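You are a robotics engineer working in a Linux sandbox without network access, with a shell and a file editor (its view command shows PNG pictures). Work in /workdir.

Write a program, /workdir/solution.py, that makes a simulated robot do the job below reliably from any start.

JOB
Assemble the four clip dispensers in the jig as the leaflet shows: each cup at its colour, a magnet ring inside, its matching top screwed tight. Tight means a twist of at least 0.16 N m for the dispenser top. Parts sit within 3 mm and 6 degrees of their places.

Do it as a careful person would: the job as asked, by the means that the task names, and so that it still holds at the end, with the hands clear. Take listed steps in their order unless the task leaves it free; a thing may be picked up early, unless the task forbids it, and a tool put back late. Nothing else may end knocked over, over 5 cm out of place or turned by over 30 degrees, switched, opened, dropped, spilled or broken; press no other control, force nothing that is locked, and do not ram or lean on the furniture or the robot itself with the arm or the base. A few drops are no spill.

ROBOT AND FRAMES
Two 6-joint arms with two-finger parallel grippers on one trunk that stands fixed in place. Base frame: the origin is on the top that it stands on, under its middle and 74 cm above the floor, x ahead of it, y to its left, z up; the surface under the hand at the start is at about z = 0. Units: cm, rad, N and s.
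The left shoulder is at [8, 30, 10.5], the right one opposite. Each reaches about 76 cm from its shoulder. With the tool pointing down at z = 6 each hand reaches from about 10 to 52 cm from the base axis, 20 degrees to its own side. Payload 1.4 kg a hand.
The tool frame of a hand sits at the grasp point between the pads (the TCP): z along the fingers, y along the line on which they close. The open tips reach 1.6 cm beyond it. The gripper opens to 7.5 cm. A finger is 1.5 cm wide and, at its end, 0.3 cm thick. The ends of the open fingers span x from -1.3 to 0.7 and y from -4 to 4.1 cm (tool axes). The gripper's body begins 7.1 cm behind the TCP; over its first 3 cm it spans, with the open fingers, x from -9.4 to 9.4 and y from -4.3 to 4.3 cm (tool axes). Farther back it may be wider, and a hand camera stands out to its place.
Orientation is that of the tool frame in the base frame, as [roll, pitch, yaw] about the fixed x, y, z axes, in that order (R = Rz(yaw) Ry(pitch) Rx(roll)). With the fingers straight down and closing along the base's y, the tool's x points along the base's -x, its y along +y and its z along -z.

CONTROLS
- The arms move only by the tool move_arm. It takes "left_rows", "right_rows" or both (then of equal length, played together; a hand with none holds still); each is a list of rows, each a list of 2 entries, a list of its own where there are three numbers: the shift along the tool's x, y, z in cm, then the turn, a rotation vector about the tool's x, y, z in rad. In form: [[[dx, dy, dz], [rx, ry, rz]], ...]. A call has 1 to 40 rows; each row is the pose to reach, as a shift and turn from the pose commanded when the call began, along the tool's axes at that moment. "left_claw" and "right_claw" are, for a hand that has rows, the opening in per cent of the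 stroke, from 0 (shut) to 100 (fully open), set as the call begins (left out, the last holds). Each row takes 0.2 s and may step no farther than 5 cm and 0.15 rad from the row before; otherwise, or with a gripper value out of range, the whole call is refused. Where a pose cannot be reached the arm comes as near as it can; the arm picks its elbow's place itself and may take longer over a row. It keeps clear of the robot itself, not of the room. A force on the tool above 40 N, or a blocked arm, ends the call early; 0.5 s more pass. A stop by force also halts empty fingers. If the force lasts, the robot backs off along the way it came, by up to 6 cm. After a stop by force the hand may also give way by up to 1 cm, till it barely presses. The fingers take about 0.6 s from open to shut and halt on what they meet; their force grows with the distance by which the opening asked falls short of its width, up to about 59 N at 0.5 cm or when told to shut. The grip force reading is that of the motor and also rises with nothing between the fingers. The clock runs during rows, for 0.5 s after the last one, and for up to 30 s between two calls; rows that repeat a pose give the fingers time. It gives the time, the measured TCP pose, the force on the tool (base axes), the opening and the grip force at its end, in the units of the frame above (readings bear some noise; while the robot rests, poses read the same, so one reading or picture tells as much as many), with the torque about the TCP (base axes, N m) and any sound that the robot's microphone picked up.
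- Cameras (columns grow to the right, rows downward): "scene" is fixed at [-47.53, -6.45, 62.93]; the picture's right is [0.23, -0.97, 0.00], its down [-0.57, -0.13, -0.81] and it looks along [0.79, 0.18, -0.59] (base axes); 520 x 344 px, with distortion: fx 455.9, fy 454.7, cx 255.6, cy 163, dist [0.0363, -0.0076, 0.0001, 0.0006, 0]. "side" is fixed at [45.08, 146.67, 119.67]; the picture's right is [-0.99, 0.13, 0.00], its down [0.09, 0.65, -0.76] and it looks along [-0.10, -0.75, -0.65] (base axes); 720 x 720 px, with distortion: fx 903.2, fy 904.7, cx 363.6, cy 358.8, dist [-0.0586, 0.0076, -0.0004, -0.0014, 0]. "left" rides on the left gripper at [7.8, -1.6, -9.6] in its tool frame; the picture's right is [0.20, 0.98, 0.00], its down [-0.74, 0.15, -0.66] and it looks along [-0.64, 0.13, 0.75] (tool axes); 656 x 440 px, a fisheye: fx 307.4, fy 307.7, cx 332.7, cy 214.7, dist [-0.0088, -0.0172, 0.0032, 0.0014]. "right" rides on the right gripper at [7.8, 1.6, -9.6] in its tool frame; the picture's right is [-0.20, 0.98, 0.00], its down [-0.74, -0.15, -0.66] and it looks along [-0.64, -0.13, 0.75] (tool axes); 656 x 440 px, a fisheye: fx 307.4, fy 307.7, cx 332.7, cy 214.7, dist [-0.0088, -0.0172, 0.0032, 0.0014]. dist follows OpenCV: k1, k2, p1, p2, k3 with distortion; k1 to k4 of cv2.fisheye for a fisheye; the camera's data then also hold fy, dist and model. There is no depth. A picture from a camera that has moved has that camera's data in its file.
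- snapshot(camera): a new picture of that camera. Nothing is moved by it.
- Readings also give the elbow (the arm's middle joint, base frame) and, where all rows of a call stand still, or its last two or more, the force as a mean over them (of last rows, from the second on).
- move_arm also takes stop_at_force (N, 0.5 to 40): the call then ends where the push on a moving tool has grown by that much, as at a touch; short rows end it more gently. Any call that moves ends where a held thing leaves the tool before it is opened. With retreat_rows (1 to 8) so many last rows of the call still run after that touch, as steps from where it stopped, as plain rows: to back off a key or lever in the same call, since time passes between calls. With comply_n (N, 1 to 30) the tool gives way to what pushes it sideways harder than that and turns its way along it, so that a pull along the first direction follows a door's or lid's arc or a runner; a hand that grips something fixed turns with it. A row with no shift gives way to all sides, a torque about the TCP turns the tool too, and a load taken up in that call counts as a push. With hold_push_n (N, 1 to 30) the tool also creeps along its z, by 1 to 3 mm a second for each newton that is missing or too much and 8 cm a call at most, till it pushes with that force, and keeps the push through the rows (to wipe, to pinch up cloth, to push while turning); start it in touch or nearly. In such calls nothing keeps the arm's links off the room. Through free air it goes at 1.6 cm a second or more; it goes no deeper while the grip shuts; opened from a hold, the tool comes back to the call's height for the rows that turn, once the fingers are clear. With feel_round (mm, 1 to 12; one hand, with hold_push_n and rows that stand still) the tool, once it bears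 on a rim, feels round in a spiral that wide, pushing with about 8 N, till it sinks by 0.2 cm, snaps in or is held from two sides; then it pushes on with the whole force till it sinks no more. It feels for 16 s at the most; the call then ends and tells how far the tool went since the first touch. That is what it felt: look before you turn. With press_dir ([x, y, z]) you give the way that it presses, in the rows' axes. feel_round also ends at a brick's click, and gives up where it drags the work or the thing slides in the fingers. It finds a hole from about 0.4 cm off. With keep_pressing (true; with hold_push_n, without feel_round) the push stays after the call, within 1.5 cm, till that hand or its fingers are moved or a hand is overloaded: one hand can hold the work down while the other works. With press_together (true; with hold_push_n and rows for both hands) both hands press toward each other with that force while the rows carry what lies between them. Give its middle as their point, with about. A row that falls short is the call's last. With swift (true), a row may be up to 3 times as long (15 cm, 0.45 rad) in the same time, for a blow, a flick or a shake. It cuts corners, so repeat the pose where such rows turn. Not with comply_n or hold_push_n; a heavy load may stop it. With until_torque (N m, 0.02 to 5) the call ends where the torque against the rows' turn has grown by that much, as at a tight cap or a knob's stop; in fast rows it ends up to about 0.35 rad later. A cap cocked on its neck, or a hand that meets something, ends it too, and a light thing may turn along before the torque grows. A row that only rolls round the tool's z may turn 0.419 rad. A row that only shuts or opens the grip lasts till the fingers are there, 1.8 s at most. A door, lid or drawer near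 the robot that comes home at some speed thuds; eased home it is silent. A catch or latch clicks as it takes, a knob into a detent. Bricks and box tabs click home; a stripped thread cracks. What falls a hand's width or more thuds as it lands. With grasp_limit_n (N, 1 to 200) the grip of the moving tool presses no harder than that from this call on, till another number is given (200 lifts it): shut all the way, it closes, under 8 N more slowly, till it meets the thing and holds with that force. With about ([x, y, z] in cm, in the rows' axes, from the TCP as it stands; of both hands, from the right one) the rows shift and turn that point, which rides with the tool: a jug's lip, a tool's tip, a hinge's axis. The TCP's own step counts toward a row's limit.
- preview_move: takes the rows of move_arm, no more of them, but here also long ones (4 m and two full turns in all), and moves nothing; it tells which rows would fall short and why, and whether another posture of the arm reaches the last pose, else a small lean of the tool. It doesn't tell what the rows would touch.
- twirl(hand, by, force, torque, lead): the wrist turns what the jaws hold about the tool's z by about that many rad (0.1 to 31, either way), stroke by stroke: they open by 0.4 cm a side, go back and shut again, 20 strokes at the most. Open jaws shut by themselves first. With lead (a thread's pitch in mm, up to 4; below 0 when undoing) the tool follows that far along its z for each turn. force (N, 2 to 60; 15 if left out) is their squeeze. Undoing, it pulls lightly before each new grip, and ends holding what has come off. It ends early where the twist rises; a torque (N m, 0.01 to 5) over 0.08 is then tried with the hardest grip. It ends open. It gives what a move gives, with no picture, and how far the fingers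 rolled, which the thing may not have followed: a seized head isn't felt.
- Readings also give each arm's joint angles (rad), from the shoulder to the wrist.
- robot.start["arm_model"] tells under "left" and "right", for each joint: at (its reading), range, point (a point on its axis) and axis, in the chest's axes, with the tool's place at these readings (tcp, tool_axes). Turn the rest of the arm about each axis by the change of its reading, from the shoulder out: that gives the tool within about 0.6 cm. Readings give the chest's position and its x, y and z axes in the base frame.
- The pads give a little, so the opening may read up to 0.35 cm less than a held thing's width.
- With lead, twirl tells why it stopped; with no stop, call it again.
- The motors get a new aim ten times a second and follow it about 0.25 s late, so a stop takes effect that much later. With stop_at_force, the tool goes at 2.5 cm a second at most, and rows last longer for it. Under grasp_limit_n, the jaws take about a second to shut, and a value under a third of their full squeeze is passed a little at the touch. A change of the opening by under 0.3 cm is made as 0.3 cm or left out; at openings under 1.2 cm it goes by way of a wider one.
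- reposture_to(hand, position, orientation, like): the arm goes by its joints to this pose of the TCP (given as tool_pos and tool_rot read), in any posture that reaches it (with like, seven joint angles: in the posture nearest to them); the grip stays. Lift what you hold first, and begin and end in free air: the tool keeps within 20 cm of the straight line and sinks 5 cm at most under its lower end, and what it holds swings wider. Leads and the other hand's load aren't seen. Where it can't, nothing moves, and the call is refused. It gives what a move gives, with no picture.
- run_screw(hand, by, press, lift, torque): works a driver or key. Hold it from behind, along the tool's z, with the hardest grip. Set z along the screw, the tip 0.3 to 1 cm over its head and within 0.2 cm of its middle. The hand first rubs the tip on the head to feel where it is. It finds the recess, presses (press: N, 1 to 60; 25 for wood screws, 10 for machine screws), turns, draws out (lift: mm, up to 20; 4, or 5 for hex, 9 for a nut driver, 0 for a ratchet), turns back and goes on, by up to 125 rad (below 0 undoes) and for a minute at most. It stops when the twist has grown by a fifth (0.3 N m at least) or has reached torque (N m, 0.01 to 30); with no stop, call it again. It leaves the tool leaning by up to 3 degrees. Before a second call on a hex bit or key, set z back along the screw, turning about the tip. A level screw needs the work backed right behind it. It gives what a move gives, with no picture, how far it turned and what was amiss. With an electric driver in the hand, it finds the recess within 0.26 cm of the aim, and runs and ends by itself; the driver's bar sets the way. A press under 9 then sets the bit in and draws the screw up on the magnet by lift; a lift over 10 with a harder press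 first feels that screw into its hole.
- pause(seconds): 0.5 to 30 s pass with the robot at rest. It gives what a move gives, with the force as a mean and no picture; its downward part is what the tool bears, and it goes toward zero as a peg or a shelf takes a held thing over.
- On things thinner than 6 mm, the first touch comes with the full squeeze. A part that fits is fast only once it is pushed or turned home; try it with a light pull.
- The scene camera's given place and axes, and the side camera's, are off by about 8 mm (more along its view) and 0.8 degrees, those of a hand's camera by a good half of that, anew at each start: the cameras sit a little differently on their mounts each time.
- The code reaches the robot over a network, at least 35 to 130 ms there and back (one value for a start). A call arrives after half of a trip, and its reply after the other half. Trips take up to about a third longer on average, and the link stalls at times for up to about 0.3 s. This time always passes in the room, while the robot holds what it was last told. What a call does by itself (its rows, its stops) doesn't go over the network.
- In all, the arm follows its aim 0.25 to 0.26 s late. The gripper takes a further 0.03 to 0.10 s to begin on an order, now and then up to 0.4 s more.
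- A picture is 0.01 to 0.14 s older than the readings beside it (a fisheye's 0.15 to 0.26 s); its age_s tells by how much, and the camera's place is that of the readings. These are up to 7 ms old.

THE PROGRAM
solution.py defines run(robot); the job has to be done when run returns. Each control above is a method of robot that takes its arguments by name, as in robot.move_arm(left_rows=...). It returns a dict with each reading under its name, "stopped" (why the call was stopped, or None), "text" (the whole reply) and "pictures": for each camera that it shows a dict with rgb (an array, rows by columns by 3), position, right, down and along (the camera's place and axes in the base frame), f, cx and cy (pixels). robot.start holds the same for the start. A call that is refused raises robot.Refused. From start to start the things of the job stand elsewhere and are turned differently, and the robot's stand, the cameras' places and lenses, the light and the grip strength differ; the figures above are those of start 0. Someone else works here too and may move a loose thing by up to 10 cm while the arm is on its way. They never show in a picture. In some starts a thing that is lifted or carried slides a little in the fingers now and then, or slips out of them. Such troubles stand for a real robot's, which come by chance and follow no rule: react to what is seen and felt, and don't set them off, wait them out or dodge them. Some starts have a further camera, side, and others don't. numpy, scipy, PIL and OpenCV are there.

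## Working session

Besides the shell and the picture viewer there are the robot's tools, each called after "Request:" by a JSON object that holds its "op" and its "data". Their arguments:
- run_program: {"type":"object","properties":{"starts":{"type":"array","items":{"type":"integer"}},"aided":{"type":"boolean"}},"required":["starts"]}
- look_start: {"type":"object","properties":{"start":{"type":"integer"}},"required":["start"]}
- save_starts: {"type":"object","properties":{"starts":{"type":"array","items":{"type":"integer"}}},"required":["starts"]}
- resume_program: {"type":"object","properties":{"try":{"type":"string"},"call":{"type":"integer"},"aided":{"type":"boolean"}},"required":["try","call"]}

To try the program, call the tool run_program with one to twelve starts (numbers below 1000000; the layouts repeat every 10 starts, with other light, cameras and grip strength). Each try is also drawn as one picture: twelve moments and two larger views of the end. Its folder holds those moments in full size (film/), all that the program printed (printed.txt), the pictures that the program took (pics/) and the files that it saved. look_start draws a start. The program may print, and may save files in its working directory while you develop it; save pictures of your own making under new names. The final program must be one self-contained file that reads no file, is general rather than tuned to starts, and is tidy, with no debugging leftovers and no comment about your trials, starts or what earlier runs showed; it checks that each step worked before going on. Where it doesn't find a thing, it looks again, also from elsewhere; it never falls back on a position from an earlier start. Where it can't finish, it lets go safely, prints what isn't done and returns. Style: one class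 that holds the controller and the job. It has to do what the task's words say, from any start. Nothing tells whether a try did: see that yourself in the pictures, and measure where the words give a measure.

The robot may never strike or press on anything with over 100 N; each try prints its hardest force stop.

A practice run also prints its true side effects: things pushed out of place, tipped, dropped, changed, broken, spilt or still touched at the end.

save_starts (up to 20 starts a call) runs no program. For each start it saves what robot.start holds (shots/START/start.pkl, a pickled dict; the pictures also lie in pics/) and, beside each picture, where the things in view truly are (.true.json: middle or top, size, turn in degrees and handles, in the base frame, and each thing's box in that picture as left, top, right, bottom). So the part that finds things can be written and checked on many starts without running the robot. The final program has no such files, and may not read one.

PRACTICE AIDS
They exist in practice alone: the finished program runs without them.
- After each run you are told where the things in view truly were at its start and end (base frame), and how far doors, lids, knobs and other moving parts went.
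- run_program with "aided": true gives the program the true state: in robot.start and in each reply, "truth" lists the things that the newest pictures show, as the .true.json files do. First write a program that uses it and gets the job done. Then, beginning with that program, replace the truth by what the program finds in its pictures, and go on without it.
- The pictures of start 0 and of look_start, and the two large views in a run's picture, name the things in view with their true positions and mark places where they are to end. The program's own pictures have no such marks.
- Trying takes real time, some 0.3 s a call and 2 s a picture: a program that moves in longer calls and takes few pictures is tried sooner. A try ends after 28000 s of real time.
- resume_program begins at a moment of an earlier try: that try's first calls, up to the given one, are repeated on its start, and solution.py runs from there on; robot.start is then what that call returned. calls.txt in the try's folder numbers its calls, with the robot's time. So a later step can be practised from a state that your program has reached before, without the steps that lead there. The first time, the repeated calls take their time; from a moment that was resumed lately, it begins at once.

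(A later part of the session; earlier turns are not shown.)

```bash
cd /workdir && cat src/b_ctrl.py | sed -n 330,580p
```

```text
        doubt = np.array([0.1, 0.1, 0.5, 0.05, 0.05, 0.005])
        spots = [(x, LABEL_Y, PLATE_TOP) for x in POCKETS]

        def gaps(steps):
            frame, tool = nudged(seen, steps[6:] * jig.doubt), nudged(view.tool, steps[:6] * doubt)
            return np.r_[(project(view.picture, tool @ view.mount, carried(frame, spots)) - pixels).ravel(), steps]

        steps = least_squares(gaps, np.zeros(12)).x
        jig.pose = nudged(seen, steps[6:] * jig.doubt)
        rough = altered(view, tool=nudged(view.tool, steps[:6] * doubt))
        tool = fit_outlines(rough, [jig], doubt, (9, 6, 4, 2.5, 2.5))
        if jig.match < 0.55:
            return False
        self.order = order
        self.jig = altered(jig, pose=upright(*jig.pose[:2, 3], 0, yaw_of(jig.pose)), doubt=FIXED)
        self.adopt(hand, view, tool)
        hand.trusted = hand.skew
        return True

    def relocate(self, hand, view):
        """Find how far off an arm's readings are by trying many tilts against the known things."""
        trials = []
        for turn in product((-0.12, -0.06, 0, 0.06, 0.12), (-0.12, -0.06, 0, 0.06, 0.12), [0]):
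            rough = altered(view, tool=view.tool @ view.mount @ pose(turn=turn) @ inv(view.mount))
            bodies = [self.exposed(rough, body) for body in [self.jig] + self.nearby(view)]
            tool = fit_outlines(rough, bodies, LOST, (14, 9, 5, 3, 2.5), view.tool)
            trials.append((sum(body.hits for body in bodies), bodies[0], tool))
        _, jig, tool = max(trials, key=lambda trial: trial[0])
        trace('relocate', jig.hits, jig.match, difference(tool, view.tool) * DEG, sorted(t[0] for t in trials)[-8:])  #D
        if jig.hits < 60 or jig.match < 0.7:
            return False
        self.adopt(hand, view, tool)
        hand.trusted = hand.skew
        return True

    def square_up(self, hand, views):
        """Shift and turn the jig so that the hand's places, as seen from it, agree with the readings."""
        seen, read = (np.array([tool[:2, 3] @ (1, 1j) for tool in tools]) for tools in
                      ([view.tool for view in views], [forward(hand, view.angles) for view in views]))
        turn = np.angle(np.vdot(seen - seen.mean(), read - read.mean()))
        shift = read.mean() - seen.mean() * np.exp(1j * turn)
        change = upright(shift.real, shift.imag, 0, turn)
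        self.jig.pose = change @ self.jig.pose
        return change

    def exposed(self, view, body):
        """The body with those samples of its outline that neither the jig nor another part hides."""
        points = carried(body.pose, body.outline.points)
        lines = (view.tool @ view.mount)[:3, 3] - points
        lines /= norm(lines, axis=1, keepdims=True)
        probes = np.concatenate([points + lines * distance for distance in (0.6, 1, 1.5, 2.2, 3.2, 4.5, 6, 8)])
        gaps = [jig_distance(self.jig.pose, probes)]
        gaps += [part_distance(part, probes) for part in self.parts() if apart(part.pose, body.pose) > 1]
        return altered(body, outline=portion(body.outline, np.reshape(gaps, (-1, len(points))).min(axis=0) > 0.15))

    def register(self, hand, view):
        """Fit the camera to the jig and to the known parts together; they follow the fit.

        Only a good view of the jig changes what the next fit expects, so errors do not add up.
        """
        parts = self.nearby(view)
        jig, *trials = (self.exposed(view, body) for body in [self.jig] + parts)
        expected = forward(hand, view.angles, hand.trusted)
        self.adopt(hand, view, fit_outlines(view, [jig] + trials, DRIFT, (14, 9, 5, 3, 2.5), expected))
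        view.jig = jig
        if jig.hits > 80 and jig.match > 0.75:
            hand.trusted = hand.skew
        for part in self.parts():
            part.seen = False
        for part, trial in zip(parts, trials):
            part.seen = trial.hits > np.clip(0.45 * trial.visible, 14, 30)
            part.stat = f"{trial.hits}/{trial.match:.2f}"  #D
            if trial.share > 0.3 and trial.visible > 20:
                part.trust = trial.match
            if trial.share > 0.3 and part.seen:
                part.pose = trial.pose

    def watch_load(self, hand, view):
        """Measure how the held part sits in the fingers, and mask it for the other fits."""
        load, trials = hand.held, []
        if not self.spans(hand, load):
            raise Trouble(f"the {load.kind} has left the fingers")
        for slide in np.arange(0, 3, 0.6):
            trials.append(altered(load, pose=pose(-slide * view.tool[2, :3] * (1, 0, 1)) @ load.pose, doubt=IN_HAND))
            fit_outlines(altered(view, tool=np.eye(4)), trials[-1:], FIXED, (16, 10, 6, 4, 2.5, 2.5))
            if trials[-1].match > 0.65:
                break
        best = max(trials, key=lambda trial: trial.hits)
        trace('  load', best.hits, best.match, difference(best.pose, load.pose) * DEG, len(trials))  #D
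        load.seen = best.match > 0.55
        if load.seen:
            # Distance is poorly seen, so it may change only as much as the part has moved in the picture.
            step, ray = (best.pose[:3, 3] - start[:3, 3] for start in (load.pose, hand.mount))
            ray /= norm(ray)
            limit = 1.5 * max(norm(np.cross(step, ray)) - 0.05, 0)
            load.pose = pose(ray * (np.clip(step @ ray, -limit, limit) - step @ ray)) @ best.pose
        view.hidden = covered(view.hidden, view.picture, view.mount, [carried(load.pose, load.outline.points)])

    def look(self, hand):
        view = self.prepare(hand, self.snapshot(hand))
        if hand.held:
            self.watch_load(hand, view)
        before = view.tool  #D
        self.register(hand, view)
        if view.jig.visible > 80 and view.jig.match < 0.7 and self.relocate(hand, view):
            self.register(hand, view)
        trace('  look', f'{view.jig.hits}/{view.jig.match:.2f}', " ".join([p.kind[0] + p.tint[0] + p.stat for p in self.parts() if p.seen][:3]), difference(view.tool, before) * DEG)  #D
        if hand.held: trace('     held', hand.held.pose[:3, 3], vs_truth(self, view.tool @ hand.held.pose, hand.held.kind))  #D
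        return view

    def in_sight(self, view, point):
        """Whether nothing known stands between the camera and a part around this point."""
        line = np.linspace(point, (view.tool @ view.mount)[:3, 3], 50)
        gaps = [board_distance(self.board, line) - 0.5, jig_distance(self.jig.pose, line)]
        return np.min(gaps + [part_distance(part, line) for part in self.parts()
                              if apart(part.pose, pose(point)) > 2.5]) > 0

    def standing_parts(self, view, kind, tint):
        """Parts of this kind and tint that stand upright on the table."""
        camera = view.tool @ view.mount
        for x, y in candidates(view, kind, tint, camera[:2, 3] + 12 * camera[:2, 2], 26):
            if jig_distance(self.jig.pose, [(x, y, 0)]) < 0 or not self.in_sight(view, (x, y, HEIGHT[kind])):
                continue
            trials = [new_part(kind, tint, upright(x, y, 0, yaw))
                      for yaw in (np.arange(4) * np.pi / 8 if kind == "cup" else [0])]
            for trial in trials:
                fit_outlines(view, [trial], FIXED, (5, 3, 2.5))
            yield max(trials, key=lambda trial: trial.hits)

    def fallen_parts(self, view, kind, tint):
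        """Parts of this kind and tint that rest on something in whatever pose a fall has left them."""
        stats, pixels = cv2.connectedComponentsWithStats(view.masks[tint] & (1 - view.hidden))[2:]
        for pixel in pixels[1:][stats[1:, cv2.CC_STAT_AREA] > 250]:
            for part in fallen_candidates(view, kind, tint, pixel):
                trial = self.exposed(view, part)
                fit_outlines(view, [trial], FIXED, (6, 4, 2.5, 2.5))
                points = carried(trial.pose, part.outline.points)
                gaps = [points[:, 2], jig_distance(self.jig.pose, points), board_distance(self.board, points)]
                gaps += [part_distance(other, points) for other in self.parts() if not alike(other, trial)]
                trial.gap = np.min(gaps)  #D
                if (abs(np.min(gaps)) < 0.8 and trial.hits > 25 and self.in_sight(view, middle_of(trial))
                        and not any(alike(other, trial) for other in self.placed.values())):
                    yield altered(trial, outline=part.outline)

    def detect(self, view, kind, tint):
        """All loose parts of this kind and tint in this view, the surest first."""
        trials = list(self.standing_parts(view, kind, tint))
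        if (kind, tint) in self.fallen:
            trials += self.fallen_parts(view, kind, tint)
        found = [altered(part, trust=part.match, doubt=0.3 * part.doubt) for part in trials
                 if part.match > 0.55 and part.share > 0.5 and part.hits > 20]
        found.sort(key=lambda part: -part.hits * part.match * (0.85 if part.propped else 1))
        eye = (view.tool @ view.mount)[:3, 3]
        return [part for k, part in enumerate(found) if not any(in_line(part, other, eye) for other in found[:k])]

    def unplaced(self, kind, tint):
        """How many parts of this kind and tint have to lie on the table."""
        away = list(self.placed.values()) + [hand.held for hand in (self.left, self.right) if hand.held]
        return (4 if kind == "ring" else 1) - sum((part.kind, part.tint) == (kind, tint) for part in away)

    def lying(self, kind, tint):
        return [part for part in self.loose if (part.kind, part.tint) == (kind, tint)]

    def forget(self, part):
        self.loose = [other for other in self.loose if other is not part]

    def scan(self, view):
        """Search a view for loose parts. A part at a new place replaces the least trusted record."""
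        self.loose = [part for k, part in enumerate(self.loose)
                      if not any(alike(part, other) for other in self.loose[:k])]
        for kind, tint in PARTS:
            count = self.unplaced(kind, tint)
            for part in self.detect(view, kind, tint)[:count] if count else []:
                known = self.lying(kind, tint)
                same = [other for other in known if alike(other, part)]
                if not same: trace('  new', kind, tint, part.pose[:2, 3], deg(yaw_of(part.pose)), 'z', part.pose[2, 3], 'lean', deg(lean_of(part.pose)), part.hits, part.match, [(k.pose[:2, 3].round().tolist(), round(k.trust, 2)) for k in known if len(known) >= count])  #D
                if same or len(known) >= count:
                    old = min(same or known, key=lambda other: other.trust + other.seen)
                    if part.trust < old.trust - 0.1 and (old.seen or not same):
                        continue
                    self.forget(old)
                self.loose.append(part)

    def survey(self):
        """Look round with the left hand for the jig, the leaflet and the parts."""
        hand, views = self.left, []
        for index, lookout in enumerate(LOOKOUTS["left"]):
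            if self.jig and index > 3:
                break
            self.travel(hand, tool_pose(*lookout), STROKE)
            views.append(self.snapshot(hand))
            if index > 0 and not self.jig and self.calibrate_mount(hand, views):
                if any(self.locate_jig(hand, self.prepare(hand, view)) for view in views):
                    for view in views:
                        self.register(hand, self.prepare(hand, view))
                    self.board = find_board(views, self.jig.pose)
        if not self.jig:
            raise Trouble("the jig is not to be seen")
        for view in views:
            self.register(hand, self.prepare(hand, view))
        change = self.square_up(hand, [view for view in views if view.jig.hits > 100])
        for view in sorted(views, key=lambda view: view.jig.hits):
            self.adopt(hand, view, change @ view.tool)
        self.board = find_board(views, self.jig.pose)
        trace('jig', self.jig.pose[:2, 3], deg(yaw_of(self.jig.pose)), [v.jig.hits for v in views], 'board', self.board[:2, 3], deg(yaw_of(self.board)))  #D
        for view in views:
            self.scan(view)
        hand.trusted, hand.ready = hand.skew, True

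    def enlist_right(self):
        """Calibrate the right hand against the jig, and look at its side of the table."""
        hand, views = self.right, []
        self.make_way_for(hand)
        self.park(hand)
        for lookout in LOOKOUTS["right"]:
            self.travel(hand, tool_pose(*lookout), STROKE)
            views.append(self.snapshot(hand))
            if len(views) > 2 and self.calibrate_mount(hand, views):
                hand.ready = self.relocate(hand, self.prepare(hand, views[-1]))
            if hand.ready:
                for view in reversed(views):
                    self.register(hand, self.prepare(hand, view))
                    self.scan(view)
                return

    def search(self, kind, tints):
        """Look round till one more loose part of this kind is seen, first where one went missing."""
        def count():
            return sum(len(self.lying(kind, tint)) for tint in tints)

        known = count()
        places = [(hand, tool_pose(*lookout)) for hand in (self.left, self.right) if hand.ready
                  for lookout in LOOKOUTS[hand.name]]
        if self.missed_at is not None:
            hand = self.right if self.right.ready and self.missed_at[1, 3] < -8 else self.left
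            places.sort(key=lambda place: apart(place[1] @ pose((-5, 0, 0)), self.missed_at))
            places[:0] = [(hand, tool_pose(carried(upright(*self.missed_at[:2, 3], 13, yaw), (-6, 0, 0)), yaw))
                          for yaw in self.bearing(hand, self.missed_at) + np.array([0, -0.9, 0.9])]
        for hand, place in places:
            with suppress(Trouble):
                self.make_way_for(hand)
                self.travel(hand, place, STROKE)
                self.scan(self.look(hand))
            if count() > known:
                return
        self.fallen.update(product([kind], tints))
        self.patience -= 7
        raise Trouble(f"a {kind} is nowhere to be seen")
```

```bash
cd /workdir && cat mont.py | head -30; grep -c reposture runs/033_start*/calls.txt; sed -n 260,330p runs/033_start209/calls.txt | awk '{printf "%s | ", $0} END {print ""}'; ls runs/033_start209/pics | grep png | sed -n 40,130p | tr '\n' ' '
```

```text
import sys
from PIL import Image, ImageDraw
def mont(files,out,cols=3,scale=1.0):
    ims=[Image.open(f).convert('RGB') for f in files]
    w=int(max(i.width for i in ims)*scale); h=int(max(i.height for i in ims)*scale)
    rows=(len(ims)+cols-1)//cols
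    W=Image.new('RGB',(w*cols,h*rows))
    for k,(im,f) in enumerate(zip(ims,files)):
        im=im.resize((int(im.width*scale),int(im.height*scale)),Image.LANCZOS)
        ImageDraw.Draw(im).text((3,3),f.split('/')[-1],fill=(255,255,0))
        W.paste(im,((k%cols)*w,(k//cols)*h))
    W.save(out)
if __name__=='__main__':
    mont(sys.argv[4:],sys.argv[1],int(sys.argv[2]),float(sys.argv[3]))
runs/033_start200/calls.txt:12
runs/033_start201/calls.txt:6
runs/033_start202/calls.txt:8
runs/033_start203/calls.txt:7
runs/033_start204/calls.txt:7
runs/033_start205/calls.txt:7
runs/033_start206/calls.txt:10
runs/033_start207/calls.txt:12
runs/033_start208/calls.txt:7
runs/033_start209/calls.txt:104
runs/033_start211/calls.txt:8
runs/033_start215/calls.txt:6
260 421.9 s reposture_to | 261 421.9 s snapshot | 262 424.3 s move_arm | 263 424.4 s snapshot | 264 426.9 s move_arm | 265 427.0 s snapshot | 266 428.5 s move_arm | 267 428.6 s snapshot | 268 431.3 s move_arm | 269 431.3 s snapshot | 270 432.2 s reposture_to | 271 434.4 s move_arm | 272 435.2 s reposture_to | 273 435.3 s snapshot | 274 437.7 s move_arm | 275 437.8 s snapshot | 276 440.3 s move_arm | 277 440.4 s snapshot | 278 441.9 s move_arm | 279 442.0 s snapshot | 280 444.5 s move_arm | 281 444.6 s snapshot | 282 445.5 s reposture_to | 283 447.7 s move_arm | 284 448.5 s reposture_to | 285 448.6 s snapshot | 286 451.0 s move_arm | 287 451.1 s snapshot | 288 453.6 s move_arm | 289 453.8 s snapshot | 290 455.4 s move_arm | 291 455.4 s snapshot | 292 457.0 s move_arm | 293 457.0 s snapshot | 294 458.5 s move_arm | 295 458.6 s snapshot | 296 460.1 s move_arm | 297 460.2 s snapshot | 298 461.7 s move_arm | 299 461.8 s snapshot | 300 464.5 s move_arm | 301 464.6 s snapshot | 302 465.5 s reposture_to | 303 467.7 s move_arm | 304 468.5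 s reposture_to | 305 468.6 s snapshot | 306 471.0 s move_arm | 307 471.1 s snapshot | 308 473.6 s move_arm | 309 473.7 s snapshot | 310 475.2 s move_arm | 311 475.3 s snapshot | 312 478.0 s move_arm | 313 478.1 s snapshot | 314 479.0 s reposture_to | 315 481.2 s move_arm | 316 482.2 s reposture_to | 317 482.3 s snapshot | 318 484.7 s move_arm | 319 484.8 s snapshot | 320 487.3 s move_arm | 321 487.4 s snapshot | 322 490.1 s move_arm | 323 490.2 s snapshot | 324 491.1 s reposture_to | 325 493.3 s move_arm | 326 494.1 s reposture_to | 327 494.2 s snapshot | 328 500.7 s move_arm | 329 500.8 s snapshot | 330 503.9 s move_arm | 
102_left.png 106_left.png 109_left.png 111_left.png 113_left.png 118_left.png 120_left.png 122_left.png 125_left.png 129_left.png 131_left.png 133_left.png 136_left.png 140_left.png 143_left.png 145_left.png 147_left.png 151_left.png 154_left.png 156_left.png 158_left.png 161_left.png 164_left.png 166_left.png 168_left.png 171_left.png 174_left.png 178_left.png 180_left.png 182_left.png 185_left.png 188_left.png 190_left.png 193_left.png 195_left.png 197_left.png 199_left.png 201_left.png 204_left.png 208_left.png 210_left.png 212_left.png 217_left.png 220_left.png 222_left.png 227_left.png 229_left.png 231_left.png 234_left.png 236_left.png 239_left.png 241_left.png 246_left.png 248_left.png 250_left.png 252_left.png 256_left.png 258_left.png 260_left.png 262_left.png 264_left.png 266_left.png 269_left.png 272_left.png 274_left.png 276_left.png 278_left.png 281_left.png 284_left.png 286_left.png 288_left.png 290_left.png 292_left.png 296_left.png 298_left.png 301_left.png 303_left.png 305_left.png 309_left.png 311_left.png 313_left.png 315_left.png 317_left.png 321_left.png 324_left.png 326_left.png 328_left.png 330_left.png 332_left.png 334_left.png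 336_left.png 
```

```bash
cd /workdir && cat src/full.py && ./mk full && python3 mont.py v/m209.png 3 0.66 runs/033_start209/pics/{004,007,009,012,106,109,111,113,118}_left.png; ls runs/033_start209/pics | grep png | sed -n 130,175p | tr '\n' ' '
```

```text
def run(robot):
    rec=Recorder(robot); t0=time.time(); j=DispenserJob(rec)
    try:
        j.run()
    except Exception:
        trace(traceback.format_exc()[-700:]); print(traceback.format_exc()[-300:])
    finally:
        trace('real',time.time()-t0,'cpu',time.process_time(),'sim',j.reply['t']); rec.save()
336_left.png 338_left.png 342_left.png 344_left.png 346_left.png 349_left.png 351_left.png 355_left.png 357_left.png 359_left.png 361_left.png 365_left.png 368_left.png 372_left.png 374_left.png 376_left.png 378_left.png 381_left.png 384_left.png 386_left.png 388_left.png 390_left.png 394_left.png 396_left.png 398_left.png 400_left.png 402_left.png 404_left.png 406_left.png 409_left.png 413_left.png 415_left.png 417_left.png 420_left.png 422_left.png 424_left.png 426_left.png 428_left.png 432_left.png 435_left.png 437_left.png 439_left.png 443_left.png 445_left.png 447_left.png 449_left.png 
```

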